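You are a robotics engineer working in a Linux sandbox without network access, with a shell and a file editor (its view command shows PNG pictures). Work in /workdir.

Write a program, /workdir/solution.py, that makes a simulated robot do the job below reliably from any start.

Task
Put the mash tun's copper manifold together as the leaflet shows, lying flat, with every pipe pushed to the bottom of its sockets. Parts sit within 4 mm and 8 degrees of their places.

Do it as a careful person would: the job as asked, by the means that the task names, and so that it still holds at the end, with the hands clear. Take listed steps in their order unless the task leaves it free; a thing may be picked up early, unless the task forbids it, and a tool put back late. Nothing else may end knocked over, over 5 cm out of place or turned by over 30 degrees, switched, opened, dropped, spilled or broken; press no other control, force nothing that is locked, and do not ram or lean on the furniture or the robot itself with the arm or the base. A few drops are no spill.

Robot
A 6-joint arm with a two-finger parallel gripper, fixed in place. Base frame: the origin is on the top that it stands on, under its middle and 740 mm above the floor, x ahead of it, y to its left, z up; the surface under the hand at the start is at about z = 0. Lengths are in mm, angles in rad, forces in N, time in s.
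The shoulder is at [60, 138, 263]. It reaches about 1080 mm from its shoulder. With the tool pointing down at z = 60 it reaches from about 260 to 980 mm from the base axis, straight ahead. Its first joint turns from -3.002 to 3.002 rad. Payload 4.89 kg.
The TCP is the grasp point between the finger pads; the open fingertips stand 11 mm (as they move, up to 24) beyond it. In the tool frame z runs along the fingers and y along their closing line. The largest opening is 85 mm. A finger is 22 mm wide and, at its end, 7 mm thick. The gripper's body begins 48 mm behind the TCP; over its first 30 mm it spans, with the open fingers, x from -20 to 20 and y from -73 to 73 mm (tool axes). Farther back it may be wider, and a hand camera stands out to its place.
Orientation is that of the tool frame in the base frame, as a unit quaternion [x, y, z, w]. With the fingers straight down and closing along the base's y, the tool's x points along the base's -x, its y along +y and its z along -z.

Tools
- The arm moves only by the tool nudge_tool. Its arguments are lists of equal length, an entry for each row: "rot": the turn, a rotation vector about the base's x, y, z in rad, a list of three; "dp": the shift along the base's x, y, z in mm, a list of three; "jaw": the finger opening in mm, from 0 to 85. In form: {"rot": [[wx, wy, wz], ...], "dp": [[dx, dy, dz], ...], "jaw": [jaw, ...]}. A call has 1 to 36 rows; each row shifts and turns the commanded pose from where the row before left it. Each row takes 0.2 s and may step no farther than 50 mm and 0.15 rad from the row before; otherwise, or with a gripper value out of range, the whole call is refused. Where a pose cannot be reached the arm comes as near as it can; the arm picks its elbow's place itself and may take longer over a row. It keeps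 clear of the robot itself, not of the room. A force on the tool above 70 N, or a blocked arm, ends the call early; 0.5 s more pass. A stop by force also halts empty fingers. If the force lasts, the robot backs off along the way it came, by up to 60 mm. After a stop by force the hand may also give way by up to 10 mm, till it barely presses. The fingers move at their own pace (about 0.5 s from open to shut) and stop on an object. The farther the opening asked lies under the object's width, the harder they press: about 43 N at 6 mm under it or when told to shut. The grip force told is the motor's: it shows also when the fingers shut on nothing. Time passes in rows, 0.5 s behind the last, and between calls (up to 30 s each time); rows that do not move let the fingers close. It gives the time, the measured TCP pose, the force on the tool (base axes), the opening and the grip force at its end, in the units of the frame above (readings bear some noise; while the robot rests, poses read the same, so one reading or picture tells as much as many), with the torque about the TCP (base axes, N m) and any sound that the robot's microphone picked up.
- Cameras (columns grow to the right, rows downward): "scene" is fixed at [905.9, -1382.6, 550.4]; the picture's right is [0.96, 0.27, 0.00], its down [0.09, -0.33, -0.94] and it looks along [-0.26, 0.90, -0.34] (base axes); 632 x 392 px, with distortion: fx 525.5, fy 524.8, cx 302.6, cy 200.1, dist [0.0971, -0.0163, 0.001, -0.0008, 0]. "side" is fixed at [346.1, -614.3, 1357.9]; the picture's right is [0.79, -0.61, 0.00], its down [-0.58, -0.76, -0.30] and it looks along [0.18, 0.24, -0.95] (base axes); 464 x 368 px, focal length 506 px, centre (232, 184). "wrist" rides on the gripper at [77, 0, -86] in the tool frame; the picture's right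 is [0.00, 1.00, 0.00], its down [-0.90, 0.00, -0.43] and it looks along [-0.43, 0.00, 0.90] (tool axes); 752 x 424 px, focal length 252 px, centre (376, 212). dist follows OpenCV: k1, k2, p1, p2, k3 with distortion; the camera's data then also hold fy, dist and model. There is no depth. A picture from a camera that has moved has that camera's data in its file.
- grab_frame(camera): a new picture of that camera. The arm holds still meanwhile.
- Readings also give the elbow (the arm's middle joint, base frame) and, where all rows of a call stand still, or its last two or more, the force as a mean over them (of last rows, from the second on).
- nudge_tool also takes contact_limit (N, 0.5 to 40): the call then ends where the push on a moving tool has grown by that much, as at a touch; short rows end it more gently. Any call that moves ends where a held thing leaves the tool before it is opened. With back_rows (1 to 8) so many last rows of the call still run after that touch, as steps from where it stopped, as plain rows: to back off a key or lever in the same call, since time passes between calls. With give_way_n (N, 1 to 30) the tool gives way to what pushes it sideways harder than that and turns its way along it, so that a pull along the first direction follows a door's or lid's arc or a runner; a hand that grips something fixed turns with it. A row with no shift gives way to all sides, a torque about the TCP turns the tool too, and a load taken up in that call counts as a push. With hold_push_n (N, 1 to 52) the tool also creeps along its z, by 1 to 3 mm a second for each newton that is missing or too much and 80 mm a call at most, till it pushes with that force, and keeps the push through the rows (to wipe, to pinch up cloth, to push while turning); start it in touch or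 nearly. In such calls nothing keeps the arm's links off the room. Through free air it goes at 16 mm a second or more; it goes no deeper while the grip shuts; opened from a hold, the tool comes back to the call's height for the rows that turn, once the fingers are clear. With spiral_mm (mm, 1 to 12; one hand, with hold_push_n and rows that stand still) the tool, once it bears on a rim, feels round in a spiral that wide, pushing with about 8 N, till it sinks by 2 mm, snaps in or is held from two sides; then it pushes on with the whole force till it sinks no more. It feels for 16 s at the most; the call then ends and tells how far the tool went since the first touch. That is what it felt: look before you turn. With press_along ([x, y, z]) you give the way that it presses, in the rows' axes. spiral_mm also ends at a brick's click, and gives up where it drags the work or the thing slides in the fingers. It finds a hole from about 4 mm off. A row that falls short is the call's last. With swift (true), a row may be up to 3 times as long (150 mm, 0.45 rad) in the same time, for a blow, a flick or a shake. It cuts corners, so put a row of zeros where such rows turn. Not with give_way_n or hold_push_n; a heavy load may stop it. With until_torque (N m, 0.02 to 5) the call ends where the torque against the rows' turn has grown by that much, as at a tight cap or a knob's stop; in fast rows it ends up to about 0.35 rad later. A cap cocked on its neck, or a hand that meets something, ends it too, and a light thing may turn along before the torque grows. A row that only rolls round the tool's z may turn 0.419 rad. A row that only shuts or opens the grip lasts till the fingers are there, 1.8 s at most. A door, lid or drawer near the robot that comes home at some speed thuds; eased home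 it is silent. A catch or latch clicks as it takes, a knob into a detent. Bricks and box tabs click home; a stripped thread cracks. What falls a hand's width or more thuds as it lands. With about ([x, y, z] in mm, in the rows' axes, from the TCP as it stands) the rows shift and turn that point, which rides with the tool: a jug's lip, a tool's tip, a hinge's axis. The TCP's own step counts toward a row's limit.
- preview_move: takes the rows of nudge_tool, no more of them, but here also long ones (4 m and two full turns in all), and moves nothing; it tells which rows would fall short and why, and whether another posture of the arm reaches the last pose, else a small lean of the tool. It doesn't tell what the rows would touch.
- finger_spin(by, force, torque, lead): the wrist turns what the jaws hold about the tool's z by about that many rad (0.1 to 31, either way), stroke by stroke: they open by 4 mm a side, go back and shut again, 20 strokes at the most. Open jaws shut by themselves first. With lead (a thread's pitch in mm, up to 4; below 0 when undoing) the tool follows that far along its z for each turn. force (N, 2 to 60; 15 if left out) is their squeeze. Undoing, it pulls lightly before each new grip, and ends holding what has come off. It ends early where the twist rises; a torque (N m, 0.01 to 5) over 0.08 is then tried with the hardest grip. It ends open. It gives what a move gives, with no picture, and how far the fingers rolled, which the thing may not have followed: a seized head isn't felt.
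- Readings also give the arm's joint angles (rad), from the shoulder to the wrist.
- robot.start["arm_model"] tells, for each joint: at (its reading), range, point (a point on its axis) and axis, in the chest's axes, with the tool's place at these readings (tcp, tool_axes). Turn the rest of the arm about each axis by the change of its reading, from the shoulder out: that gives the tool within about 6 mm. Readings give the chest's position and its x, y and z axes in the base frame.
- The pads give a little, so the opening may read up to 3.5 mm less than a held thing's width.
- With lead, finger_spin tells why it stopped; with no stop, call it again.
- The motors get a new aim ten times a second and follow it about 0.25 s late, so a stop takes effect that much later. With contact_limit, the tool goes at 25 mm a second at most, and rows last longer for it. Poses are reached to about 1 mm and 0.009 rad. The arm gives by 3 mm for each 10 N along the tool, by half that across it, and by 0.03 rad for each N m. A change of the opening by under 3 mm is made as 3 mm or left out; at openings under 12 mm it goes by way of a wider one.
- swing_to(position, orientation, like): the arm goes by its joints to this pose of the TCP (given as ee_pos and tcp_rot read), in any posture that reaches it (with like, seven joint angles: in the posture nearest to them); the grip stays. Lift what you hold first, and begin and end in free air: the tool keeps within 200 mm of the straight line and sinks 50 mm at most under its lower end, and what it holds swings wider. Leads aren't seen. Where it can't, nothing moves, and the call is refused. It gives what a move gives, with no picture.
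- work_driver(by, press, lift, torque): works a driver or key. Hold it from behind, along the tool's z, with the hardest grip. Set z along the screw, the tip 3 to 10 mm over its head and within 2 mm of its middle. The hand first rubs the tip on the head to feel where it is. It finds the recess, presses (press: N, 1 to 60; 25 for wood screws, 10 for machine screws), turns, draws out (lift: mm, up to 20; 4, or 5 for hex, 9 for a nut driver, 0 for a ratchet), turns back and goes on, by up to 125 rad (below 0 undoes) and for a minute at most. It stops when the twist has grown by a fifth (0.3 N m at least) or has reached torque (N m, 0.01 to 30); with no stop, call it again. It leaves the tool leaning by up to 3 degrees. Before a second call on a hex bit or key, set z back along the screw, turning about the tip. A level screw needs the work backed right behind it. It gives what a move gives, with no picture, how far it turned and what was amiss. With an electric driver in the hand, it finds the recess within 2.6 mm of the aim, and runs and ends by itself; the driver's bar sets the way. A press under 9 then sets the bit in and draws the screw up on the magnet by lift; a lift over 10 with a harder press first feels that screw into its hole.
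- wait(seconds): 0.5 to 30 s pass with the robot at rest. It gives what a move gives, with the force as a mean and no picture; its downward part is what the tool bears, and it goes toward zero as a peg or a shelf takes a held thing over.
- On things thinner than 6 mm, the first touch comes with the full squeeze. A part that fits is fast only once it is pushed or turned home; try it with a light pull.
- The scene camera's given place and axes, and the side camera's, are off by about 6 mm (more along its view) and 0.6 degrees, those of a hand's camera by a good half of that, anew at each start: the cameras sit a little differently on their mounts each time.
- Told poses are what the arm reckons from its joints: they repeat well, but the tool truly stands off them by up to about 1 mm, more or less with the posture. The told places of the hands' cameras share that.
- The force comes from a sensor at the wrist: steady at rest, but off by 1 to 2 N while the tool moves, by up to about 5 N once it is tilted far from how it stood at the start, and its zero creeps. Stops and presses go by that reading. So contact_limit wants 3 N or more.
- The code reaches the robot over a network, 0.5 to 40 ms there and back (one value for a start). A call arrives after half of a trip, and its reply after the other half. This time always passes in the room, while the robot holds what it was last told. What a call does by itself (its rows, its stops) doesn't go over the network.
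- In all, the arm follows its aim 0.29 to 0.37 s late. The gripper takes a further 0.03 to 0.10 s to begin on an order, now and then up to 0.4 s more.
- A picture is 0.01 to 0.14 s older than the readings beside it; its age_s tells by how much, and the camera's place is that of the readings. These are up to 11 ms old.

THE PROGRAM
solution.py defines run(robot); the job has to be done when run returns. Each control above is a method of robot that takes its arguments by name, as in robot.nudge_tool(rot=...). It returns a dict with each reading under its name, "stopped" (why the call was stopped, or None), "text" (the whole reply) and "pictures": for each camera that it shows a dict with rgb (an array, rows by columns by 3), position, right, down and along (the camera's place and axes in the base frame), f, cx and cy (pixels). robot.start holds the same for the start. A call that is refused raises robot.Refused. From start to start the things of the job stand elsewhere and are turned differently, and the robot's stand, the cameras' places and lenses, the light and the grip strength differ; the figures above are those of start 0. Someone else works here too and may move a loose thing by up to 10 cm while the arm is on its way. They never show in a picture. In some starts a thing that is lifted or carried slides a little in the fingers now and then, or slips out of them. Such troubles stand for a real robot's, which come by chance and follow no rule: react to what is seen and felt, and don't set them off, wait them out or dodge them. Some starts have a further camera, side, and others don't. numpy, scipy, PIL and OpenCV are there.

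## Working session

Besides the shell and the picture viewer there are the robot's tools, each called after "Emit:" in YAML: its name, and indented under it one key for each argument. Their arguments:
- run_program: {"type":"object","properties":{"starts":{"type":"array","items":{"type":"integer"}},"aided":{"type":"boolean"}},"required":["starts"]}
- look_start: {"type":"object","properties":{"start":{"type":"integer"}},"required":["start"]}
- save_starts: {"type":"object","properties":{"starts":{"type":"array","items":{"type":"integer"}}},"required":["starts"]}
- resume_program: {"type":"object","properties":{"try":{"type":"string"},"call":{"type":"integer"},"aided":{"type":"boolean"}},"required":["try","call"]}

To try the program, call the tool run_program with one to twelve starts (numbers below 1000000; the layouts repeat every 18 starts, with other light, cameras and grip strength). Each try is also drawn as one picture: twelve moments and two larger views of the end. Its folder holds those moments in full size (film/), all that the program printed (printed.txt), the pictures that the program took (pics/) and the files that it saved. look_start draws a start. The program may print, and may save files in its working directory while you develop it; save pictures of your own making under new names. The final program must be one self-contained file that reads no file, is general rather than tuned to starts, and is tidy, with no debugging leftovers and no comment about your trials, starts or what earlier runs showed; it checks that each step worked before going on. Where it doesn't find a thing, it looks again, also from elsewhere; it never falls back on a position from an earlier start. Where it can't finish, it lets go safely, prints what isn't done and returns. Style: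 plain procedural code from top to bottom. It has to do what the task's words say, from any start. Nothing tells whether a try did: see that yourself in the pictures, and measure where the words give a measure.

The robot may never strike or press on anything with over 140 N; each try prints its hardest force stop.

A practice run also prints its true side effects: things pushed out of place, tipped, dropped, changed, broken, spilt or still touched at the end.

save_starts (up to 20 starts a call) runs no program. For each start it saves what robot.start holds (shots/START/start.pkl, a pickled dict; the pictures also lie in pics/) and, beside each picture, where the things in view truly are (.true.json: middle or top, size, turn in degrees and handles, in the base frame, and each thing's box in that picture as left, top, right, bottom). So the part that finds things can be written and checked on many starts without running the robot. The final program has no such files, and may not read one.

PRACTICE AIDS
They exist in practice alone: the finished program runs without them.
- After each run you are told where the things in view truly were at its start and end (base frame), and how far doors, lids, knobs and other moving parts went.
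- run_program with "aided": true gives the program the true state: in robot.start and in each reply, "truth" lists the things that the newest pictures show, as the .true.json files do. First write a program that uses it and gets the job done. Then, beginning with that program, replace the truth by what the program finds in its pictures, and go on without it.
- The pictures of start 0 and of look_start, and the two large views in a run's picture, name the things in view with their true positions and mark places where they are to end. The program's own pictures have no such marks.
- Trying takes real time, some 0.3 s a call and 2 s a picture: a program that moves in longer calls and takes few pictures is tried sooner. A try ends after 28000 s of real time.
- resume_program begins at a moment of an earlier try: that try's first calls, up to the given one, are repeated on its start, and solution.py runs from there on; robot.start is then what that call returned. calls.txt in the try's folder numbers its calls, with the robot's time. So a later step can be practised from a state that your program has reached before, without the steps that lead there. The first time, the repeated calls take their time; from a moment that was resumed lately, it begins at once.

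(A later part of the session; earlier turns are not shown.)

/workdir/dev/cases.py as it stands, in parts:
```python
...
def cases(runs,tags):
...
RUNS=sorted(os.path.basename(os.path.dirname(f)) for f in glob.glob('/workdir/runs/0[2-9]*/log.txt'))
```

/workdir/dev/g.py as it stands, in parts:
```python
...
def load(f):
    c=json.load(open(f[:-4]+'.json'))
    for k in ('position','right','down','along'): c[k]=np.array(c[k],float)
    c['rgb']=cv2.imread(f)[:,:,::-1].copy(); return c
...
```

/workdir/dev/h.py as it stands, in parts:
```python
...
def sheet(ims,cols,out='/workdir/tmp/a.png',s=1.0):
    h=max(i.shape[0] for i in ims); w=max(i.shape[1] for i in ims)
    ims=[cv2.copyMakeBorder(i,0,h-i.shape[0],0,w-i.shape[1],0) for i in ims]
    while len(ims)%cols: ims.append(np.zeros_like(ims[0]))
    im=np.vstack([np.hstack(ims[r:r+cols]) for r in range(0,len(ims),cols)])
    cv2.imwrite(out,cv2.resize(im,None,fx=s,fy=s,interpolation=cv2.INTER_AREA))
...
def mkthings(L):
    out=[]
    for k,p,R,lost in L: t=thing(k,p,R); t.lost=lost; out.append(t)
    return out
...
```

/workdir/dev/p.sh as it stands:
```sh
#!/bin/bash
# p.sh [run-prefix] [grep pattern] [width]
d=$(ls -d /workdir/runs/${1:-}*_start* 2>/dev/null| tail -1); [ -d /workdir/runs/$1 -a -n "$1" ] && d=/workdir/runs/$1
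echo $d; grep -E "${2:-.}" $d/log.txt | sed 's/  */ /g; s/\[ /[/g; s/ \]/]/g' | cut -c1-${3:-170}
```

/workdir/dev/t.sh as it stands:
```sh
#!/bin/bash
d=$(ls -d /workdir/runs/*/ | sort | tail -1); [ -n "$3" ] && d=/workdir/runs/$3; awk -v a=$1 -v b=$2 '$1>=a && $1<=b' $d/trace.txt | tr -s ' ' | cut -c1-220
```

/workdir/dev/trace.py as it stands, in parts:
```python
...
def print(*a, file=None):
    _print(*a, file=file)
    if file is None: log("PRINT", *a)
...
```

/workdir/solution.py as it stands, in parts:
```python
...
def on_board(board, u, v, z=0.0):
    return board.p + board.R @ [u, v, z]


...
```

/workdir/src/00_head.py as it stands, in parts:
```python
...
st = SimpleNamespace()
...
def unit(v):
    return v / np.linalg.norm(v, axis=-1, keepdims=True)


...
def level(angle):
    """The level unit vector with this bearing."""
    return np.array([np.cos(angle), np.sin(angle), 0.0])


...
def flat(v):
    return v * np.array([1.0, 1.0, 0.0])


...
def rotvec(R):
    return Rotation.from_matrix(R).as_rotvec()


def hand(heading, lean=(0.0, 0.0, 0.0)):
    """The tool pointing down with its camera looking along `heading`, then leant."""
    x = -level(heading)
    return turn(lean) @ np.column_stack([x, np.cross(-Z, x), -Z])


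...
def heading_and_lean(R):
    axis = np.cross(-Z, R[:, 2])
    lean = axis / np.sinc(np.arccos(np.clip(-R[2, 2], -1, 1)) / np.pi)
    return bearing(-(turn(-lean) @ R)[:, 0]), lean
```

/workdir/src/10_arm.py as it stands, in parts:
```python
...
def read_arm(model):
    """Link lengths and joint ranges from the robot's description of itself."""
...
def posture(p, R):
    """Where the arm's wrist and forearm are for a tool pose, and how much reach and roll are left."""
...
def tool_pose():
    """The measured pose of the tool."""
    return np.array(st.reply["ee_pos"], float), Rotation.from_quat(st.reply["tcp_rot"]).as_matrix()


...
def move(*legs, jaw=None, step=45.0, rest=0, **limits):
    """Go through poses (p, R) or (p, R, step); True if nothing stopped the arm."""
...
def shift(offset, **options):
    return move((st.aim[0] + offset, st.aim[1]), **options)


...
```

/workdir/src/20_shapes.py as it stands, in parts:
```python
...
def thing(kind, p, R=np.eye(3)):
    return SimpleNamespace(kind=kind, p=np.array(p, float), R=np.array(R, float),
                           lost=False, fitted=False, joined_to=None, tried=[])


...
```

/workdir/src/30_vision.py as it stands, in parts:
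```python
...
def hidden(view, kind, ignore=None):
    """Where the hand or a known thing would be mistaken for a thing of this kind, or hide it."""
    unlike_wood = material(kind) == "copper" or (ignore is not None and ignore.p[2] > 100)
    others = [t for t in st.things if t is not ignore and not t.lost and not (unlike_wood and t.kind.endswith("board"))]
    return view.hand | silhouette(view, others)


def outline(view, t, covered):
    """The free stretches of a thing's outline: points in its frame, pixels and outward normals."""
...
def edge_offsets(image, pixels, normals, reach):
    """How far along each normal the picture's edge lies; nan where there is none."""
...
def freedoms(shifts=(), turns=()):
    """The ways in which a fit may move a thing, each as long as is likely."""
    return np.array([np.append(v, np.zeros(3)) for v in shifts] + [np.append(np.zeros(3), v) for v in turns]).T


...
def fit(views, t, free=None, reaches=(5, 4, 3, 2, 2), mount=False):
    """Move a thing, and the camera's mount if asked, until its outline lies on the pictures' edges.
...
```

```bash
cd /workdir; cat > tmp/c3.py <<'E'
exec(open('/workdir/dev/h.py').read()); exec(open('/workdir/dev/cases.py').read())
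from collections import defaultdict
res=defaultdict(list)
for r,k,tag,v,t,tr in cases(RUNS,['hold']):
    if tr is None or t.p[2]<16.5: continue
    p,R=v.tool; e0=R.T@(t.p-tr[0])
    if abs(e0[0])>2.2 or abs(e0[2])>5: continue
    raw=v.edges['copper'].copy(); t.lost=True
    res[t.kind,'prior'].append(np.append(e0,[0,1]))
    for cap in (999,45,36):
        v.edges['copper']=np.minimum(raw,cap)
        for name,fx,reaches in (('wide',3,(10,6,3,2,2)),('narrow',3,(4,3,2,2)),('nox',0.05,(8,5,3,2,2))):
            s=thing(t.kind,t.p,t.R)
            sup=fit([v],s,freedoms([fx*R[:,0],0.4*R[:,1],2*R[:,2]],[0.08*R[:,1],0.004*R[:,0]]),reaches)
            res[t.kind,'%s %d'%(name,cap)].append(np.append(R.T@(s.p-tr[0]),[np.degrees(rotvec(s.R@t.R.T)@R[:,1]),sup]))
for key in sorted(res):
    E=np.array(res[key]); print(key,len(E),'mean',E.mean(0),'sd',E.std(0),'max',np.abs(E[:,:4]).max(0),'minsup %.2f'%E[:,4].min())
E
time python3 tmp/c3.py
```

```text
('drilled pipe', 'narrow 36') 36 mean [-0.48  0.45  1.7   0.62  0.95] sd [0.76 0.62 0.69 1.21 0.04] max [1.99 1.82 2.94 3.46] minsup 0.83
('drilled pipe', 'narrow 45') 36 mean [-0.57  0.42  1.87  0.45  0.94] sd [0.79 0.62 0.68 1.24 0.04] max [2.06 1.74 3.01 3.67] minsup 0.83
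('drilled pipe', 'narrow 999') 36 mean [-0.56  0.42  1.86  0.46  0.94] sd [0.78 0.62 0.68 1.24 0.04] max [2.06 1.74 3.04 3.7 ] minsup 0.83
('drilled pipe', 'nox 36') 36 mean [-0.22  0.46  1.17  0.63  0.94] sd [0.8  0.64 1.51 1.39 0.06] max [1.7  1.84 4.02 4.08] minsup 0.77
('drilled pipe', 'nox 45') 36 mean [-0.22  0.44  1.19  0.57  0.93] sd [0.8  0.64 1.48 1.47 0.06] max [1.7  1.78 3.9  4.37] minsup 0.78
('drilled pipe', 'nox 999') 36 mean [-0.22  0.44  1.2   0.58  0.93] sd [0.8  0.63 1.47 1.49 0.06] max [1.7  1.78 3.89 4.37] minsup 0.78
('drilled pipe', 'prior') 36 mean [-0.22  0.05  0.05  0.    1.  ] sd [0.8  0.45 0.53 0.   0.  ] max [1.7  0.95 2.   0.  ] minsup 1.00
('drilled pipe', 'wide 36') 36 mean [-0.51  0.44  1.73  0.58  0.95] sd [0.71 0.63 0.66 1.17 0.05] max [1.99 1.82 2.93 3.45] minsup 0.82
('drilled pipe', 'wide 45') 36 mean [-0.6   0.41  1.9   0.4   0.94] sd [0.73 0.63 0.65 1.22 0.04] max [2.05 1.74 3.08 3.68] minsup 0.81
('drilled pipe', 'wide 999') 36 mean [-0.58  0.42  1.89  0.43  0.94] sd [0.73 0.63 0.65 1.21 0.04] max [2.05 1.74 3.08 3.55] minsup 0.82
('elbow', 'narrow 36') 37 mean [ 0.36  0.31 -0.14  0.62  0.83] sd [0.98 0.66 0.82 1.92 0.09] max [2.8  1.48 2.96 5.73] minsup 0.62
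('elbow', 'narrow 45') 37 mean [ 0.29  0.29 -0.03  0.5   0.82] sd [0.99 0.64 0.83 1.89 0.09] max [2.81 1.42 3.   5.61] minsup 0.61
('elbow', 'narrow 999') 37 mean [0.16 0.32 0.11 0.95 0.82] sd [1.1  0.63 1.03 2.31 0.09] max [ 2.81  1.42  3.32 10.37] minsup 0.61
('elbow', 'nox 36') 37 mean [0.07 0.3  0.25 0.35 0.81] sd [0.82 0.65 1.18 2.33 0.1 ] max [1.87 1.56 3.61 6.37] minsup 0.59
('elbow', 'nox 45') 37 mean [0.07 0.29 0.25 0.34 0.8 ] sd [0.82 0.63 1.18 2.31 0.1 ] max [1.87 1.53 3.72 5.97] minsup 0.60
('elbow', 'nox 999') 37 mean [0.07 0.31 0.13 2.14 0.79] sd [0.82 0.65 1.18 4.95 0.1 ] max [ 1.87  1.69  3.72 15.42] minsup 0.57
('elbow', 'prior') 37 mean [ 0.07 -0.05  0.07  0.    1.  ] sd [0.82 0.52 0.44 0.   0.  ] max [1.87 1.07 1.03 0.  ] minsup 1.00
('elbow', 'wide 36') 37 mean [ 0.36  0.31 -0.14  0.56  0.82] sd [0.99 0.67 0.82 1.84 0.09] max [2.79 1.46 2.94 5.7 ] minsup 0.62
('elbow', 'wide 45') 37 mean [ 0.28  0.29 -0.02  0.49  0.82] sd [1.   0.65 0.84 1.89 0.09] max [2.8  1.42 2.98 5.64] minsup 0.62
('elbow', 'wide 999') 37 mean [-0.95  0.29  1.13  1.63  0.82] sd [1.77 0.62 1.98 5.28 0.08] max [ 4.36  1.54  4.65 15.01] minsup 0.60
('hose tail', 'narrow 36') 11 mean [ 0.02  0.63  0.23 -0.99  0.68] sd [1.07 0.48 0.99 1.22 0.23] max [1.99 1.47 2.47 2.84] minsup 0.00
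('hose tail', 'narrow 45') 11 mean [ 0.02  0.63  0.23 -0.99  0.68] sd [1.07 0.48 0.99 1.22 0.23] max [1.99 1.47 2.47 2.84] minsup 0.00
('hose tail', 'narrow 999') 11 mean [ 0.02  0.63  0.23 -0.99  0.68] sd [1.07 0.48 0.99 1.22 0.23] max [1.99 1.47 2.47 2.84] minsup 0.00
('hose tail', 'nox 36') 11 mean [-0.3   0.63  0.49 -0.16  0.67] sd [0.85 0.46 1.12 1.31 0.22] max [1.97 1.45 2.38 3.13] minsup 0.00
('hose tail', 'nox 45') 11 mean [-0.3   0.63  0.49 -0.16  0.67] sd [0.85 0.46 1.12 1.31 0.22] max [1.97 1.45 2.38 3.13] minsup 0.00
('hose tail', 'nox 999') 11 mean [-0.3   0.63  0.49 -0.16  0.67] sd [0.85 0.46 1.12 1.31 0.22] max [1.97 1.45 2.38 3.13] minsup 0.00
('hose tail', 'prior') 11 mean [-0.31  0.21 -0.27  0.    1.  ] sd [0.85 0.28 0.89 0.   0.  ] max [1.97 0.59 2.7  0.  ] minsup 1.00
('hose tail', 'wide 36') 11 mean [ 0.02  0.63  0.24 -0.99  0.69] sd [1.07 0.47 0.99 1.26 0.23] max [1.99 1.47 2.47 3.13] minsup 0.00
('hose tail', 'wide 45') 11 mean [ 0.02  0.63  0.24 -0.99  0.69] sd [1.07 0.47 0.99 1.26 0.23] max [1.99 1.47 2.47 3.13] minsup 0.00
('hose tail', 'wide 999') 11 mean [ 0.02  0.63  0.24 -0.99  0.69] sd [1.07 0.47 0.99 1.26 0.23] max [1.99 1.47 2.47 3.13] minsup 0.00
('riser', 'narrow 36') 12 mean [-0.9   0.44  0.81  1.08  0.96] sd [0.84 0.51 0.94 1.47 0.06] max [2.21 1.16 2.72 5.54] minsup 0.78
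('riser', 'narrow 45') 12 mean [-1.05  0.46  1.04  1.01  0.95] sd [0.95 0.51 0.96 1.46 0.06] max [2.21 1.18 2.72 5.54] minsup 0.78
('riser', 'narrow 999') 12 mean [-1.06  0.47  1.15  0.82  0.96] sd [0.95 0.51 0.95 1.53 0.06] max [2.36 1.19 2.72 5.54] minsup 0.78
('riser', 'nox 36') 12 mean [-0.13  0.43  0.17  0.43  0.96] sd [1.02 0.53 1.5  1.04 0.05] max [2.08 1.15 2.68 2.95] minsup 0.79
('riser', 'nox 45') 12 mean [-0.13  0.45  0.29  0.33  0.96] sd [1.02 0.51 1.41 0.99 0.06] max [2.08 1.14 2.62 2.95] minsup 0.79
('riser', 'nox 999') 12 mean [-0.13  0.45  0.43  0.14  0.96] sd [1.02 0.52 1.6  0.97 0.06] max [2.08 1.18 3.48 2.95] minsup 0.79
('riser', 'prior') 12 mean [-0.12  0.07 -0.21  0.    1.  ] sd [1.02 0.41 0.97 0.   0.  ] max [2.09 0.73 3.1  0.  ] minsup 1.00
('riser', 'wide 36') 12 mean [-0.74  0.44  0.98  0.82  0.98] sd [0.75 0.52 0.66 0.77 0.03] max [1.81 1.16 2.7  2.49] minsup 0.90
('riser', 'wide 45') 12 mean [-0.84  0.46  1.23  0.67  0.97] sd [0.92 0.51 0.58 0.77 0.03] max [2.19 1.19 2.7  2.49] minsup 0.90
('riser', 'wide 999') 12 mean [-0.84  0.46  1.37  0.47  0.97] sd [0.94 0.51 0.59 0.81 0.04] max [2.36 1.19 2.7  2.49] minsup 0.88
('short pipe', 'narrow 36') 39 mean [-0.15  0.29  0.27  0.29  0.88] sd [0.88 0.52 0.61 1.42 0.21] max [3.32 1.42 2.1  4.48] minsup 0.27
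('short pipe', 'narrow 45') 39 mean [-0.28  0.31  0.64 -0.1   0.88] sd [0.92 0.51 0.6  1.37 0.2 ] max [3.32 1.37 2.13 4.59] minsup 0.28
('short pipe', 'narrow 999') 39 mean [-0.33  0.29  0.71 -0.07  0.88] sd [0.91 0.51 0.56 1.91 0.18] max [3.41 1.38 1.9  8.78] minsup 0.31
('short pipe', 'nox 36') 39 mean [-0.06  0.28  0.05  0.28  0.87] sd [0.54 0.54 1.01 1.66 0.22] max [1.75 1.44 2.44 4.87] minsup 0.24
('short pipe', 'nox 45') 39 mean [-0.06  0.3   0.08  0.09  0.87] sd [0.54 0.53 1.02 2.28 0.21] max [1.75 1.42 2.36 9.67] minsup 0.25
('short pipe', 'nox 999') 39 mean [-0.06  0.31  0.12  0.45  0.87] sd [0.54 0.51 0.99 2.12 0.19] max [1.75 1.4  2.45 9.31] minsup 0.26
('short pipe', 'prior') 39 mean [-0.06  0.08  0.15  0.    1.  ] sd [0.54 0.46 0.79 0.   0.  ] max [1.76 0.93 2.13 0.  ] minsup 1.00
('short pipe', 'wide 36') 39 mean [ 0.05  0.3   0.05 -0.15  0.88] sd [0.94 0.53 0.94 2.54 0.22] max [ 3.19  1.42  3.99 12.07] minsup 0.20
('short pipe', 'wide 45') 39 mean [-0.1   0.31  0.39 -0.5   0.88] sd [1.07 0.53 0.94 2.39 0.21] max [ 3.44  1.37  3.85 11.76] minsup 0.21
('short pipe', 'wide 999') 39 mean [-0.14  0.29  0.6  -0.18  0.88] sd [1.23 0.52 0.71 1.51 0.19] max [4.46 1.36 1.92 4.5 ] minsup 0.30
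('stop end', 'narrow 36') 49 mean [-0.44  0.31  1.02  1.94  0.95] sd [1.04 0.5  0.92 1.71 0.07] max [2.74 1.3  2.79 5.82] minsup 0.68
('stop end', 'narrow 45') 49 mean [-0.51  0.29  1.15  1.81  0.96] sd [1.04 0.49 0.9  1.62 0.07] max [2.79 1.24 2.89 5.63] minsup 0.68
('stop end', 'narrow 999') 49 mean [-0.81  0.25  1.36  0.6   0.93] sd [1.14 0.49 0.98 3.54 0.09] max [ 3.71  1.27  3.84 11.71] minsup 0.66
('stop end', 'nox 36') 49 mean [0.13 0.3  0.37 0.72 0.93] sd [0.88 0.51 0.99 2.38 0.09] max [2.08 1.33 3.16 5.61] minsup 0.64
('stop end', 'nox 45') 49 mean [0.13 0.27 0.42 0.53 0.93] sd [0.88 0.5  0.97 2.37 0.09] max [2.08 1.29 3.01 5.44] minsup 0.58
('stop end', 'nox 999') 49 mean [ 0.13  0.13 -0.04 -4.21  0.85] sd [0.88 0.5  1.15 5.86 0.13] max [ 2.08  1.33  4.18 15.65] minsup 0.56
('stop end', 'prior') 49 mean [0.13 0.02 0.27 0.   1.  ] sd [0.88 0.43 1.45 0.   0.  ] max [2.08 1.14 3.9  0.  ] minsup 1.00
('stop end', 'wide 36') 49 mean [-0.43  0.31  1.    1.93  0.95] sd [1.04 0.5  0.95 1.73 0.07] max [2.76 1.3  2.81 5.83] minsup 0.69
('stop end', 'wide 45') 49 mean [-0.51  0.28  1.15  1.82  0.95] sd [1.04 0.49 0.89 1.63 0.07] max [2.79 1.24 2.89 5.68] minsup 0.68
('stop end', 'wide 999') 49 mean [-1.58  0.18  1.89 -1.88  0.88] sd [1.6  0.47 1.31 4.31 0.1 ] max [ 4.61  1.27  4.72 11.24] minsup 0.62
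('tee', 'narrow 36') 19 mean [ 0.34  0.34 -0.44  0.83  0.89] sd [0.65 0.59 0.72 1.04 0.07] max [1.81 0.99 2.19 2.76] minsup 0.76
('tee', 'narrow 45') 19 mean [ 0.27  0.32 -0.29  0.81  0.87] sd [0.65 0.57 0.72 0.95 0.07] max [1.67 0.91 1.94 2.71] minsup 0.71
('tee', 'narrow 999') 19 mean [ 0.26  0.3  -0.26  0.8   0.87] sd [0.65 0.55 0.75 0.98 0.06] max [1.66 0.89 1.92 2.79] minsup 0.72
('tee', 'nox 36') 19 mean [-0.07  0.33  0.14  0.72  0.87] sd [0.52 0.58 0.64 1.04 0.08] max [0.91 0.95 1.92 3.2 ] minsup 0.72
('tee', 'nox 45') 19 mean [-0.07  0.29  0.21  0.58  0.86] sd [0.52 0.57 0.65 0.96 0.08] max [0.91 0.97 1.96 2.77] minsup 0.71
('tee', 'nox 999') 19 mean [-0.07  0.24  1.34 -1.23  0.75] sd [0.52 0.56 1.69 3.54 0.15] max [0.91 1.07 4.84 6.81] minsup 0.45
('tee', 'prior') 19 mean [-0.07  0.11  0.12  0.    1.  ] sd [0.52 0.52 0.36 0.   0.  ] max [0.92 0.98 0.7  0.  ] minsup 1.00
('tee', 'wide 36') 19 mean [ 0.34  0.34 -0.43  0.86  0.89] sd [0.65 0.59 0.74 1.13 0.08] max [1.82 1.   2.2  3.03] minsup 0.76
('tee', 'wide 45') 19 mean [ 0.24  0.31 -0.22  0.72  0.87] sd [0.66 0.58 0.71 1.02 0.08] max [1.67 0.91 1.94 2.69] minsup 0.70
('tee', 'wide 999') 19 mean [-0.3   0.25  1.93 -1.64  0.76] sd [1.01 0.58 2.28 3.88 0.13] max [2.49 1.18 6.48 6.84] minsup 0.54
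real	0m24.161s
user	0m24.158s
sys	0m0.152s
```

```bash
cd /workdir; cat > tmp/c4.py <<'E'
exec(open('/workdir/dev/h.py').read()); exec(open('/workdir/dev/cases.py').read())
from collections import defaultdict
res=defaultdict(list)
for r,k,tag,v,t,tr in cases(RUNS,['hold','base','see','push']):
    if tr is None or (tag=='hold' and t.p[2]>16.5): continue
    p,R=v.tool; e0=R.T@(t.p-tr[0])
    raw=v.edges['copper'].copy(); p0,R0=t.p,t.R
    res[tag,t.kind,0].append(np.append(e0[:2],[1,0]))
    for cap in (999,36,28):
        v.edges['copper']=np.minimum(raw,cap); t.p,t.R=p0,R0
        if tag=='hold':
            sup=fit([v],t,freedoms([3*flat(R[:,0]),0.7*flat(R[:,1])],[0.01*Z]),(10,6,3,2,2))
        else:
            free=None
            if tag=='base' and t.kind=='riser': free=freedoms([1.5*X,1.5*Y])
            elif tag=='base' and t.kind.endswith('pipe'): free=freedoms([3*X,3*Y],[0.03*Z])
            sup=fit([v],t,free,(8,5,3,2,2))
        res[tag,t.kind,cap].append(np.append((R.T@(t.p-tr[0]))[:2],[sup,getattr(t,'bias',0)]))
        if cap==36 and (np.abs(res[tag,t.kind,cap][-1][:2]).max()>2.6 or sup<0.55): print(r,k,tag,t.kind,'prior',e0,'->',res[tag,t.kind,cap][-1])
    t.p,t.R=p0,R0
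for key in sorted(res):
    E=np.array(res[key]); print(key,len(E),'mean',E.mean(0),'sd',E.std(0)[:2],'max',np.abs(E[:,:2]).max(0),'minsup %.2f'%E[:,2].min())
E
time python3 tmp/c4.py
```

```text
021_start17 19 push tee prior [-5.31  0.15  0.51] -> [-0.24 -0.06  0.53  0.25]
023_start3 94 hold stop end prior [-2.85  0.24 -3.  ] -> [ 2.19 -0.04  0.53 -0.05]
023_start3 98 hold stop end prior [ 2.67 -0.   -3.  ] -> [ 2.98 -0.07  0.74 -0.17]
024_start19 16 base tee prior [ 1.15 -0.13  0.5 ] -> [0.55 0.29 0.53 0.34]
024_start19 17 base tee prior [0.64 0.98 0.5 ] -> [0.56 0.17 0.55 0.49]
024_start20 24 hold elbow prior [-7.64  1.03 -0.31] -> [-5.8   1.35  0.19  0.19]
024_start20 26 push tee prior [-5.92 -0.41  0.5 ] -> [-0.45  0.67  0.36 -0.03]
024_start20 49 hold short pipe prior [3.94 0.4  1.68] -> [-0.14  1.93  0.32  0.13]
024_start23 27 see short pipe prior [ -0.73 -14.23  -0.03] -> [ -0.41 -13.71   0.09  -0.02]
024_start23 104 hold stop end prior [-6.47 -0.08 -0.01] -> [-6.47 -0.08  0.    0.01]
024_start25 12 base tee prior [-0.74  0.56  0.5 ] -> [0.18 0.35 0.53 0.16]
024_start25 22 hold elbow prior [-10.04   0.43  -0.25] -> [-8.01 -0.03  0.22  0.33]
024_start25 24 push tee prior [-7.64 -0.58  0.48] -> [-3.67  0.12  0.26  0.1 ]
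024_start25 49 base tee prior [1.67 0.09 0.51] -> [ 0.72  0.58  0.53 -0.56]
024_start25 50 hold short pipe prior [-0.06 -0.23  1.6 ] -> [-0.54  1.23  0.28  0.24]
024_start34 30 hold elbow prior [-9.41 -0.47 -0.13] -> [-9.2   0.03  0.2   0.26]
024_start34 32 push tee prior [-8.69 -1.29  0.5 ] -> [-5.92 -0.69  0.2   0.32]
024_start34 38 base short pipe prior [9.46 3.59 0.16] -> [8.12 1.3  0.65 0.13]
024_start34 39 base short pipe prior [8.1  1.22 0.2 ] -> [4.19 1.12 0.72 0.32]
024_start34 40 push tee prior [8.71 1.16 0.48] -> [1.31 0.65 0.33 0.41]
('base', 'drilled pipe', 0) 79 mean [-0.18  0.37  1.    0.  ] sd [0.82 0.58] max [4.59 1.32] minsup 1.00
('base', 'drilled pipe', 28) 79 mean [-0.15  0.45  0.96  0.07] sd [0.68 0.54] max [1.86 1.39] minsup 0.85
('base', 'drilled pipe', 36) 79 mean [-0.15  0.45  0.94 -0.05] sd [0.67 0.53] max [1.86 1.39] minsup 0.84
('base', 'drilled pipe', 999) 79 mean [-0.13  0.46  0.93 -0.05] sd [0.67 0.53] max [1.86 1.39] minsup 0.80
('base', 'elbow', 0) 40 mean [-0.    0.47  1.    0.  ] sd [1.03 0.71] max [2.84 2.04] minsup 1.00
('base', 'elbow', 28) 40 mean [-0.51  0.63  0.78  0.2 ] sd [0.75 0.52] max [2.09 1.74] minsup 0.64
('base', 'elbow', 36) 40 mean [-0.54  0.64  0.78  0.16] sd [0.77 0.51] max [2.18 1.73] minsup 0.64
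('base', 'elbow', 999) 40 mean [-0.58  0.64  0.78  0.14] sd [0.81 0.52] max [2.2  1.74] minsup 0.64
('base', 'riser', 0) 6 mean [-0.38  0.58  1.    0.  ] sd [0.96 0.87] max [1.8  1.87] minsup 1.00
('base', 'riser', 28) 6 mean [-0.43  0.92  0.97  0.12] sd [0.74 0.82] max [1.76 1.8 ] minsup 0.92
('base', 'riser', 36) 6 mean [-0.34  0.96  0.95  0.09] sd [0.71 0.83] max [1.6  1.85] minsup 0.87
('base', 'riser', 999) 6 mean [-0.29  0.45  0.85 -0.01] sd [0.64 1.04] max [1.56 1.89] minsup 0.76
('base', 'short pipe', 0) 44 mean [0.14 0.41 1.   0.  ] sd [2.05 0.77] max [9.46 3.59] minsup 1.00
('base', 'short pipe', 28) 44 mean [-0.14  0.43  0.95  0.17] sd [1.54 0.57] max [7.93 1.6 ] minsup 0.65
('base', 'short pipe', 36) 44 mean [-0.13  0.44  0.95  0.05] sd [1.56 0.57] max [8.12 1.6 ] minsup 0.65
('base', 'short pipe', 999) 44 mean [-0.17  0.45  0.93 -0.07] sd [1.57 0.57] max [8.1 1.6] minsup 0.52
('base', 'tee', 0) 92 mean [-0.01  0.17  1.    0.  ] sd [0.82 0.68] max [1.67 2.13] minsup 1.00
('base', 'tee', 28) 92 mean [-0.05  0.38  0.72  0.34] sd [0.71 0.6 ] max [1.56 2.01] minsup 0.53
('base', 'tee', 36) 92 mean [-0.04  0.4   0.71  0.24] sd [0.71 0.6 ] max [1.54 2.03] minsup 0.53
('base', 'tee', 999) 92 mean [-0.09  0.41  0.73  0.05] sd [0.72 0.62] max [1.57 2.06] minsup 0.51
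('hold', 'drilled pipe', 0) 30 mean [-0.6   0.05  1.    0.  ] sd [0.73 0.43] max [1.91 0.93] minsup 1.00
('hold', 'drilled pipe', 28) 30 mean [-0.07  0.52  0.93 -0.18] sd [0.68 0.59] max [1.84 1.6 ] minsup 0.86
('hold', 'drilled pipe', 36) 30 mean [ 0.    0.45  0.9  -0.37] sd [0.69 0.61] max [1.78 1.57] minsup 0.78
('hold', 'drilled pipe', 999) 30 mean [ 0.01  0.44  0.89 -0.39] sd [0.7  0.61] max [1.79 1.54] minsup 0.77
('hold', 'elbow', 0) 22 mean [-1.68  0.15  1.    0.  ] sd [3.65 0.58] max [10.04  1.3 ] minsup 1.00
('hold', 'elbow', 28) 22 mean [-0.79  0.36  0.73  0.18] sd [2.22 0.62] max [7.85 1.44] minsup 0.12
('hold', 'elbow', 36) 22 mean [-0.99  0.37  0.73  0.1 ] sd [2.76 0.59] max [9.2  1.35] minsup 0.19
('hold', 'elbow', 999) 22 mean [-1.08  0.29  0.73  0.04] sd [3.04 0.57] max [10.2   1.26] minsup 0.23
('hold', 'short pipe', 0) 34 mean [-0.36  0.05  1.    0.  ] sd [1.12 0.53] max [3.94 1.05] minsup 1.00
('hold', 'short pipe', 28) 34 mean [-0.17  0.36  0.91  0.21] sd [0.66 0.66] max [1.89 2.25] minsup 0.27
('hold', 'short pipe', 36) 34 mean [-0.16  0.36  0.89  0.04] sd [0.65 0.63] max [1.94 1.93] minsup 0.28
('hold', 'short pipe', 999) 34 mean [-0.13  0.32  0.87 -0.01] sd [0.65 0.59] max [1.96 1.55] minsup 0.31
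('hold', 'stop end', 0) 40 mean [-2.25 -0.16  1.    0.  ] sd [2.85 0.38] max [7.39 1.09] minsup 1.00
('hold', 'stop end', 28) 40 mean [ 0.14  0.38  0.85 -0.1 ] sd [1.41 0.63] max [6.47 1.57] minsup 0.00
('hold', 'stop end', 36) 40 mean [ 0.26  0.36  0.86 -0.17] sd [1.45 0.59] max [6.47 1.48] minsup 0.00
('hold', 'stop end', 999) 40 mean [ 0.32  0.37  0.85 -0.2 ] sd [1.25 0.6 ] max [4.22 1.42] minsup 0.20
('push', 'tee', 0) 102 mean [-0.41  0.18  1.    0.  ] sd [1.99 0.83] max [8.71 1.85] minsup 1.00
('push', 'tee', 28) 102 mean [-0.05  0.38  0.71  0.38] sd [1.02 0.64] max [6.3  1.76] minsup 0.19
('push', 'tee', 36) 102 mean [-0.03  0.38  0.72  0.23] sd [0.92 0.63] max [5.92 1.78] minsup 0.20
('push', 'tee', 999) 102 mean [-0.01  0.45  0.72 -0.11] sd [1.16 0.66] max [7.38 1.86] minsup 0.21
('see', 'drilled pipe', 0) 44 mean [-0.03  0.32  1.    0.  ] sd [0.73 0.84] max [1.55 2.36] minsup 1.00
('see', 'drilled pipe', 28) 44 mean [-0.24  0.32  0.99  0.18] sd [0.64 0.6 ] max [1.48 1.31] minsup 0.93
('see', 'drilled pipe', 36) 44 mean [-0.22  0.32  0.98 -0.15] sd [0.61 0.59] max [1.45 1.29] minsup 0.92
('see', 'drilled pipe', 999) 44 mean [-0.19  0.31  0.96 -0.51] sd [0.7  0.58] max [2.61 1.28] minsup 0.88
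('see', 'elbow', 0) 46 mean [-0.32  0.15  1.    0.  ] sd [1.08 1.07] max [4.04 3.62] minsup 1.00
('see', 'elbow', 28) 46 mean [-0.01  0.38  0.93 -0.01] sd [0.79 0.74] max [2.55 2.02] minsup 0.86
('see', 'elbow', 36) 46 mean [ 0.05  0.36  0.91 -0.2 ] sd [0.78 0.75] max [2.3  1.95] minsup 0.83
('see', 'elbow', 999) 46 mean [-0.03  0.3   0.89 -0.25] sd [0.9  0.77] max [2.33 1.85] minsup 0.64
('see', 'hose tail', 0) 14 mean [-0.36  0.44  1.    0.  ] sd [1.69 1.26] max [3.83 2.78] minsup 1.00
('see', 'hose tail', 28) 14 mean [-0.12  0.39  0.85 -0.25] sd [0.86 0.62] max [2.47 1.07] minsup 0.69
('see', 'hose tail', 36) 14 mean [-0.12  0.39  0.85 -0.25] sd [0.86 0.62] max [2.47 1.07] minsup 0.69
('see', 'hose tail', 999) 14 mean [-0.12  0.39  0.85 -0.25] sd [0.86 0.62] max [2.47 1.07] minsup 0.69
('see', 'riser', 0) 17 mean [0.19 0.3  1.   0.  ] sd [0.9  0.93] max [2.34 1.99] minsup 1.00
('see', 'riser', 28) 17 mean [-0.4   0.4   0.96 -0.14] sd [1.   0.68] max [2.44 1.42] minsup 0.85
('see', 'riser', 36) 17 mean [-0.14  0.39  0.95 -0.3 ] sd [1.03 0.71] max [2.47 1.41] minsup 0.84
('see', 'riser', 999) 17 mean [ 0.41  0.44  0.9  -0.42] sd [1.03 0.63] max [2.01 1.47] minsup 0.72
('see', 'short pipe', 0) 53 mean [-0.08  0.3   1.    0.  ] sd [0.74 2.56] max [ 2.43 14.23] minsup 1.00
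('see', 'short pipe', 28) 53 mean [-0.19  0.44  0.96  0.15] sd [0.66 0.57] max [1.71 1.58] minsup 0.84
('see', 'short pipe', 36) 53 mean [-0.15  0.17  0.93 -0.16] sd [0.66 2.01] max [ 1.61 13.71] minsup 0.09
('see', 'short pipe', 999) 53 mean [-0.09  0.06  0.92 -0.47] sd [0.67 2.25] max [ 1.48 15.67] minsup 0.27
('see', 'stop end', 0) 57 mean [-0.41  0.01  1.    0.  ] sd [0.95 0.86] max [5.66 3.44] minsup 1.00
('see', 'stop end', 28) 57 mean [-0.01  0.43  0.92  0.14] sd [0.98 0.61] max [2.49 1.69] minsup 0.44
('see', 'stop end', 36) 57 mean [ 0.02  0.38  0.92 -0.05] sd [0.96 0.62] max [2.44 1.69] minsup 0.57
('see', 'stop end', 999) 57 mean [-0.09  0.35  0.88 -0.2 ] sd [1.05 0.62] max [2.44 1.64] minsup 0.54
('see', 'tee', 0) 25 mean [-0.18  0.17  1.    0.  ] sd [0.69 0.95] max [1.68 2.16] minsup 1.00
('see', 'tee', 28) 25 mean [-0.25  0.48  0.88  0.26] sd [0.57 0.8 ] max [1.64 2.14] minsup 0.75
('see', 'tee', 36) 25 mean [-0.17  0.46  0.86  0.02] sd [0.6 0.8] max [1.63 2.15] minsup 0.73
('see', 'tee', 999) 25 mean [-0.07  0.44  0.82 -0.09] sd [0.6  0.78] max [1.51 1.88] minsup 0.64
real	0m43.309s
user	0m42.566s
sys	0m0.495s
```

```bash
cd /workdir; cat > tmp/c5.py <<'E'
exec(open('/workdir/dev/h.py').read()); exec(open('/workdir/dev/cases.py').read())
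want=[a.split(':') for a in sys.argv[1:]]
ims=[]
for run_,kk,tg in want:
  for r,k,tag,v,t,tr in cases([run_],[tg]):
    if k!=int(kk): continue
    v.edges['copper']=np.minimum(v.edges['copper'],33)
    sup=fit([v],t,None,(8,5,3,2,2))
    pts,px,n=outline(v,t,hidden(v,t.kind,t)); off=edge_offsets(v.edges['copper'],px,n,3)
    c=np.clip(px.mean(0).astype(int),[100,80],[652,344]); s=4
    im=cv2.resize(v.rgb[:,:,::-1].copy(),None,fx=s,fy=s,interpolation=cv2.INTER_CUBIC)
    for q,o,m in zip(px,off,n):
        col=(255,255,255) if np.isnan(o) else (0,255,0) if abs(o-t.bias)<1 else (0,0,255) if o>0 else (255,80,0)
        cv2.circle(im,tuple(np.round((q+0.5)*s-0.5).astype(int).tolist()),1,col,-1)
    ims.append(im[(c[1]-80)*s:(c[1]+80)*s,(c[0]-100)*s:(c[0]+100)*s]); print(r,k,sup,t.bias)
sheet(ims,2)
E
python3 tmp/c5.py 024_start19:16:base 024_start25:12:base 021_start17:19:push 024_start23:75:base
```

```text
024_start19 16 0.5239616613418531 0.359125341639578
024_start25 12 0.5681159420289855 0.08000967860866375
021_start17 19 0.5161290322580645 0.33190257748616053
024_start23 75 0.7073170731707317 0.6696204690136865
```

View /workdir/tmp/a.png

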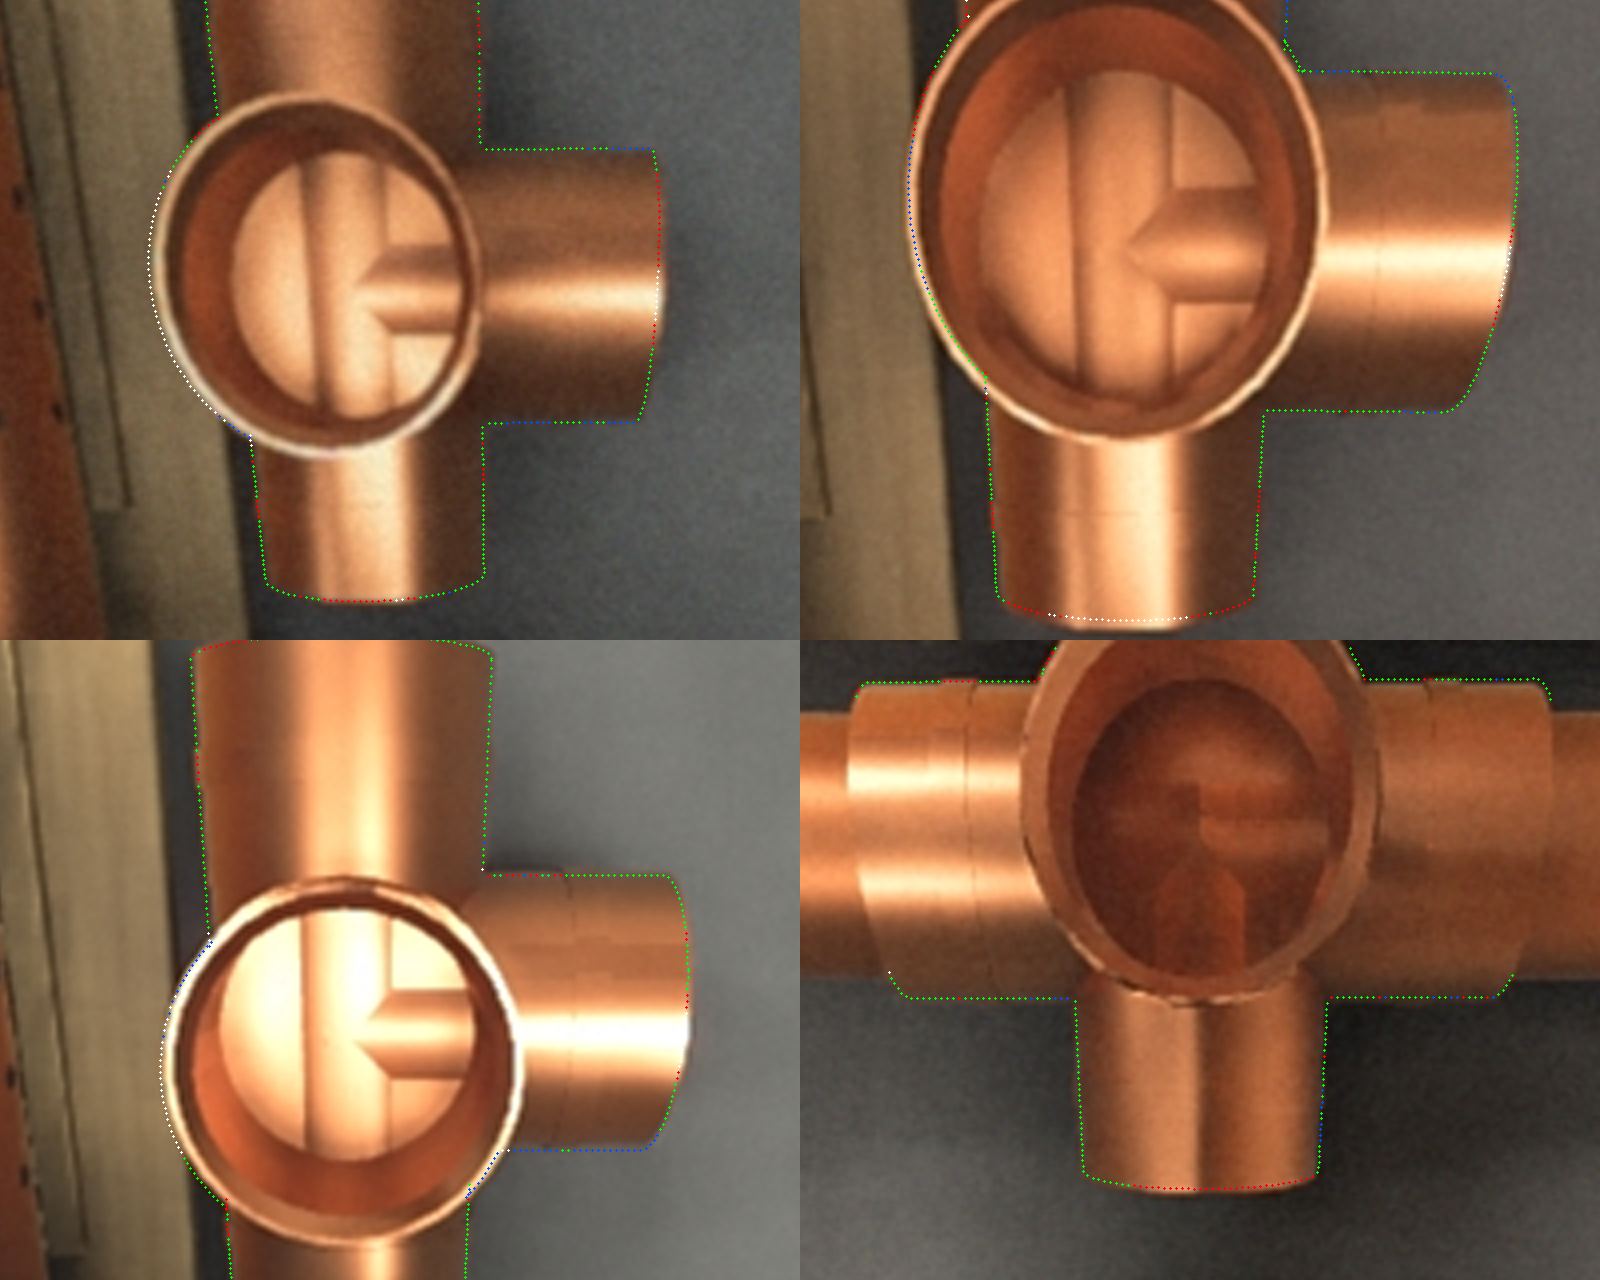

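```bash
cd /workdir; dev/t.sh 556 570 024_start23; dev/p.sh 024_start19 "." 200 | tail -22; ls runs/024_start19/pics | wc -l; python3 - <<'E'
import json,glob
for f in sorted(glob.glob('/workdir/runs/024_start23/*')): print(f)
E
sed -n '560,567p' runs/024_start23/calls.txt | cut -c1-400
```

```text
556 look 155
557 822.6 17 dp [-324.4 219.1 0.1] -> [ 2.6 -83. 242.5] h119 l0 F [ 0.1 -0.4 -0.2] jaw 85/85.3 g0 
558 look 156
559 826.0 13 dp [-499.6 115.1 -119.8] -> [-496.6 31.4 122.4] h116 l0 F [-0.2 -0.5 -0.1] jaw 85/85.3 g0 
560 look 157
561 827.8 5 dp [-126.3 -60.2 0.2] -> [-622.7 -28.4 123.6] h116 l0 F [ 0.2 -0.2 -0.1] jaw 85/85.3 g0 
562 look 158
563 831.2 31 dp [1203.8 -8.1 99.3] -> [-465.3 -28.7 167.8] h114 l3 F [-0.2 -0.4 -0.2] jaw 85/85.3 g0 
564 832.1 1 dp [0. 0. 0.] -> [-465.3 -28.6 167.8] h114 l3 F [-0.3 -0.1 -0.1] jaw 85/85.3 g0 
565 833.0 3 dp [-2.3 -0.4 44.9] -> [-465.3 -28.6 167.8] h114 l3 F [-0.4 -0.1 -0.4] jaw 85/85.3 g0 
566 833.9 27 dp [655.7 -48.3 35.6] -> [-465.3 -28.6 167.8] h114 l3 F [-0.1 -0.1 -0.6] jaw 85/85.3 g0 
567 834.7 1 dp [0. 0. 0.] -> [-465.3 -28.6 167.8] h114 l3 F [-0.4 -0.2 -0.4] jaw 85/85.3 g0 
568 835.6 3 dp [-2.5 -0.4 44.9] -> [-465.3 -28.6 167.8] h114 l3 F [-0.3 -0.1 -0.2] jaw 85/85.3 g0 
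569 836.5 27 dp [655.7 -48.3 35.6] -> [-465.3 -28.6 167.8] h114 l3 F [-0.3 -0.1 -0.1] jaw 85/85.3 g0 
570 837.4 1 dp [0. 0. 0.] -> [-465.3 -28.6 167.8] h114 l3 F [-0.4 -0.1 -0.2] jaw 85/85.3 g0 
236.2 #150/37 over tee[94.6 -37.6 13.]90.1 0.72/0.90/0.1 true[96.1 -38.1 13.5] y90 t0;
240.0 #155/40 ruled out elbow[126. -173.9 18.]15.0 0.50
276.7 #177/51 PRINT Setback: the elbow is not to be seen
290.1 #184/54 over tee[94.9 -37.5 13.]89.6 0.67/0.89/0.2 true[96.1 -38.1 13.5] y90 t0;
294.0 #189/57 ruled out elbow[126.1 -174. 18.]15.0 0.50
331.1 #211/68 PRINT Setback: the elbow is not to be seen
344.7 #218/71 over tee[94.4 -37.6 13.]90.0 0.78/0.92/0.2 true[96.1 -38.1 13.5] y90 t0;
348.9 #223/74 ruled out elbow[126. -177.2 18.]25.0 0.52
386.5 #245/85 PRINT Setback: the elbow is not to be seen
400.0 #252/88 over tee[94.6 -37.8 13.]90.3 0.69/0.92/-0.1 true[96.1 -38.1 13.5] y90 t0;
404.1 #257/91 ruled out elbow[126.1 -177.3 18.]25.0 0.51
441.6 #279/102 PRINT Setback: the elbow is not to be seen
455.1 #286/105 over tee[94.5 -37.4 13.]90.0 0.70/0.92/0.2 true[96.1 -38.1 13.5] y90 t0;
459.1 #291/108 ruled out elbow[126. -174. 18.]15.0 0.51
496.6 #313/119 PRINT Setback: the elbow is not to be seen
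510.2 #320/122 over tee[94.5 -37.7 13.]90.2 0.72/0.91/0.0 true[96.1 -38.1 13.5] y90 t0;
514.3 #325/125 ruled out elbow[125.8 -177.1 18.]25.0 0.51
552.1 #347/136 PRINT Setback: the elbow is not to be seen
565.6 #354/139 over tee[94.8 -37.5 13.]89.6 0.66/0.91/0.1 true[96.1 -38.1 13.5] y90 t0;
569.6 #359/142 ruled out elbow[127. -174.3 18.]15.0 0.52
607.2 #381/153 PRINT Setback: the elbow is not to be seen
608.2 #382/153 PRINT Not done. Not fitted: elbow, elbow, drilled pipe, drilled pipe, drilled pipe, stop end, stop end, stop end, riser, hose tail - out of place: none
314
/workdir/runs/024_start23/calls.txt
/workdir/runs/024_start23/film
/workdir/runs/024_start23/film.png
/workdir/runs/024_start23/log.pkl
/workdir/runs/024_start23/log.txt
/workdir/runs/024_start23/pics
/workdir/runs/024_start23/printed.txt
/workdir/runs/024_start23/solution.py
/workdir/runs/024_start23/trace.txt
560 826.0 s grab_frame
561 827.8 s nudge_tool
562 827.8 s grab_frame
563 831.2 s nudge_tool
564 832.1 s nudge_tool
565 833.0 s nudge_tool
566 833.9 s nudge_tool
567 834.7 s nudge_tool
```

```bash
cd /workdir; python3 - <<'E'
exec(open('/workdir/dev/h.py').read())
D=pickle.load(open('runs/024_start23/log.pkl','rb'))
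st.reply=D['start']; read_arm(st.reply['arm_model']); print(vars(st.arm)); print(D['start']['arm_model']['range'])
for k in (156,157,158): p,R=D['shots'][k]['pose']; print(p,np.degrees(heading_and_lean(R)[0]),{a:b for a,b in vars(posture(p,R)).items() if a!='joints'})
b=mkthings(D['things'])[0]; p=on_board(b,-465.3,-28.7,167.8); print(p, posture(p,hand(np.radians(69))).spare, on_board(b,581,-36,223))
E
cat src/00_head.py src/10_arm.py src/20_shapes.py > solution.py; cat >> solution.py <<'E'
def log(*a): print(*a)
def run(robot):
    st.robot, st.reply, st.jaw, st.held = robot, robot.start, 85.0, None
    read_arm(robot.start["arm_model"]); st.aim = tool_pose()
    h=np.radians(71)
    def say(): print(np.round(st.reply["ee_pos"]), np.round(st.reply["joint angles"],2), st.reply["text"][:420].replace("\n"," | "))
    move((np.array([300,200,330.]),hand(h)),(np.array([70,385,300.]),hand(h)),(np.array([70,385,123.]),hand(h))); say()
    move((np.array([250,205,150.]),hand(h-0.1))); say()
    shift(45*Z); say()
    shift(45*unit(flat(st.aim[0]))); say()
    shift(45*Z); say()
    for r,z in ((300,120),(280,120),(260,120),(300,250),(260,250),(300,60),(260,60)):
      for hh in (0,1.5,3.0,-1.5):
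        p,R=tool_pose(); q=r*level(0.9)+z*Z
        t=robot.preview_move(rot=[rotvec(hand(0.9+hh)@R.T).tolist()],dp=[(q-p).tolist()],jaw=[85])["text"]
        print(r,z,hh,round(posture(q,hand(0.9+hh)).spare),t[:130].replace("\n"," | "))
E
```

```text
{'shoulder': array([ 59.9,  -0.1, 263.1]), 'upper': np.float64(425.009099791231), 'fore': np.float64(391.91838206919437), 'tool': np.float64(242.1044399999999), 'aside': np.float64(134.0016), 'wrist_side': np.float64(127.05039999999997), 'wrist': np.float64(100.03111580268974), 'bend': [0.03491, 2.86234], 'roll': 3.05433}
[[-2.96706, 2.96706], [-1.65806, 1.95477], [0.0, 0.0], [0.03491, 2.86234], [-1.15192, 4.76475], [-2.96706, 2.96706], [-3.05433, 3.05433]]
[463.7 -98.5 242.5] 73.57939929302218 {'base': np.float64(-0.5687444012435191), 'roll': np.float64(-1.852941168027432), 'spare': np.float64(159.25343625564767)}
[190.8 334.9 122.4] 70.62242687926641 {'base': np.float64(0.8179345291174127), 'roll': np.float64(-0.41465895321792956), 'spare': np.float64(104.93264893015419)}
[ 59.3 381.5 123.6] 70.62242687926641 {'base': np.float64(1.213562356690507), 'roll': np.float64(-0.0190315181016358), 'spare': np.float64(126.60047169782172)}
[170.58 270.24 167.8 ] 37.11367510524275 [ 906.63 -473.42  223.  ]
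```

Emit:
run_program:
  starts: [23]
  aided: true

```text
start 23: the program ran to its end; ended at 8 s after 33 calls; force stops 0; side effects: none; picture: runs/025_start23/film.png
truly, at the start (base frame, mm): four-way tee middle [470.0, -362.0, 22.0], turned -50.0 degrees; drilled pipe middle [485.0, -1.0, 17.0], turned -45.0 degrees; stop end middle [400.0, -88.0, 19.0], turned -45.0 degrees; drilled pipe middle [521.0, -37.0, 17.0], turned -45.0 degrees; stop end middle [435.0, -123.0, 19.0], turned -45.0 degrees; drilled pipe middle [556.0, -72.0, 17.0], turned -45.0 degrees; stop end middle [470.0, -159.0, 19.0], turned -45.0 degrees; short pipe middle [816.0, -315.0, 17.0], turned 45.0 degrees; elbow middle [960.0, -393.0, 13.0], turned 41.0 degrees; short pipe middle [852.0, -280.0, 17.0], turned 45.0 degrees; elbow middle [549.0, -205.0, 13.0], turned 46.0 degrees; riser pipe middle [916.0, -345.0, 59.0], turned -45.0 degrees; hose tail middle [671.0, -356.0, 26.0], turned 158.0 degrees; leaflet middle [839.0, -41.0, 133.0], turned -44.0 degrees; grist tray middle [345.0, 27.0, 20.0], turned -45.0 degrees
truly, at the end (base frame, mm): four-way tee middle [470.0, -362.0, 22.0], turned -50.0 degrees; drilled pipe middle [485.0, -1.0, 17.0], turned -45.0 degrees; stop end middle [400.0, -88.0, 19.0], turned -45.0 degrees; drilled pipe middle [521.0, -37.0, 17.0], turned -45.0 degrees; stop end middle [435.0, -123.0, 19.0], turned -45.0 degrees; drilled pipe middle [556.0, -72.0, 17.0], turned -45.0 degrees; stop end middle [470.0, -159.0, 19.0], turned -45.0 degrees; short pipe middle [816.0, -315.0, 17.0], turned 45.0 degrees; elbow middle [960.0, -393.0, 13.0], turned 41.0 degrees; short pipe middle [852.0, -280.0, 17.0], turned 45.0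 degrees; elbow middle [549.0, -205.0, 13.0], turned 46.0 degrees; riser pipe middle [916.0, -345.0, 59.0], turned -45.0 degrees; hose tail middle [671.0, -356.0, 26.0], turned 158.0 degrees; fluted roller middle [379.0, 180.0, 23.0], turned -135.0 degrees; crank middle [277.0, 98.0, 11.0], turned 45.0 degrees; crush plate middle [159.0, 145.0, 32.0], turned -45.0 degrees
26.0 mm and 0.035 rad; no clear posture reaches the 
260 120 1.5 -27 would fall short: row 1 (row 1: the arm would meet the robot's body; short by 24.0 mm and 0.175 rad; no clear posture reaches the 
260 120 3.0 -27 would fall short: row 1 (row 1: the arm would meet the robot's body; short by 25.0 mm and 0.401 rad; no clear posture reaches the 
260 120 -1.5 -27 would fall short: row 1 (row 1: the arm would meet the robot's body; short by 26.0 mm and 0.262 rad; no clear posture reaches the 
300 250 0 12 would fall short: row 1 (row 1: the arm would meet the robot's body; short by 17.0 mm and 0.035 rad; no clear posture reaches the 
300 250 1.5 12 would fall short: row 1 (row 1: the arm would meet the robot's body; short by 17.0 mm and 0.227 rad; no clear posture reaches the 
300 250 3.0 12 would fall short: row 1 (row 1: the arm would meet the robot's body; short by 19.0 mm and 0.524 rad; no clear posture reaches the 
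300 250 -1.5 12 would fall short: row 1 (row 1: the arm would meet the robot's body; short by 17.0 mm and 0.297 rad; no clear posture reaches the 
260 250 0 -27 every row is in reach
260 250 1.5 -27 every row is in reach
260 250 3.0 -27 would fall short: row 1 (row 1: joint 6 at its end (1 is at the shoulder); short by 16.0 mm and 0.367 rad; another posture of the 
260 250 -1.5 -27 every row is in reach
300 60 0 12 would fall short: row 1 (row 1: the arm would meet the robot's body; short by 21.0 mm and 0.017 rad; no clear posture reaches the 
300 60 1.5 12 would fall short: row 1 (row 1: the arm would meet the robot's body; short by 19.0 mm and 0.122 rad; no clear posture reaches the 
300 60 3.0 12 would fall short: row 1 (row 1: joint 6 at its end (1 is at the shoulder); short by 21.0 mm and 0.297 rad; no clear posture reache
300 60 -1.5 12 would fall short: row 1 (row 1: the arm would meet the robot's body; short by 22.0 mm and 0.175 rad; no clear posture reaches the 
260 60 0 -27 would fall short: row 1 (row 1: the arm would meet the robot's body; short by 72.0 mm and 0.087 rad; another posture of the arm re
260 60 1.5 -27 would fall short: row 1 (row 1: the arm would meet the robot's body; short by 70.0 mm and 0.401 rad; another posture of the arm re
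260 60 3.0 -27 would fall short: row 1 (row 1: the arm would meet the robot's body; short by 70.0 mm and 0.89 rad; another posture of the arm rea
260 60 -1.5 -27 would fall short: row 1 (row 1: the arm would meet the robot's body; short by 72.0 mm and 0.576 rad; another posture of the arm re
```

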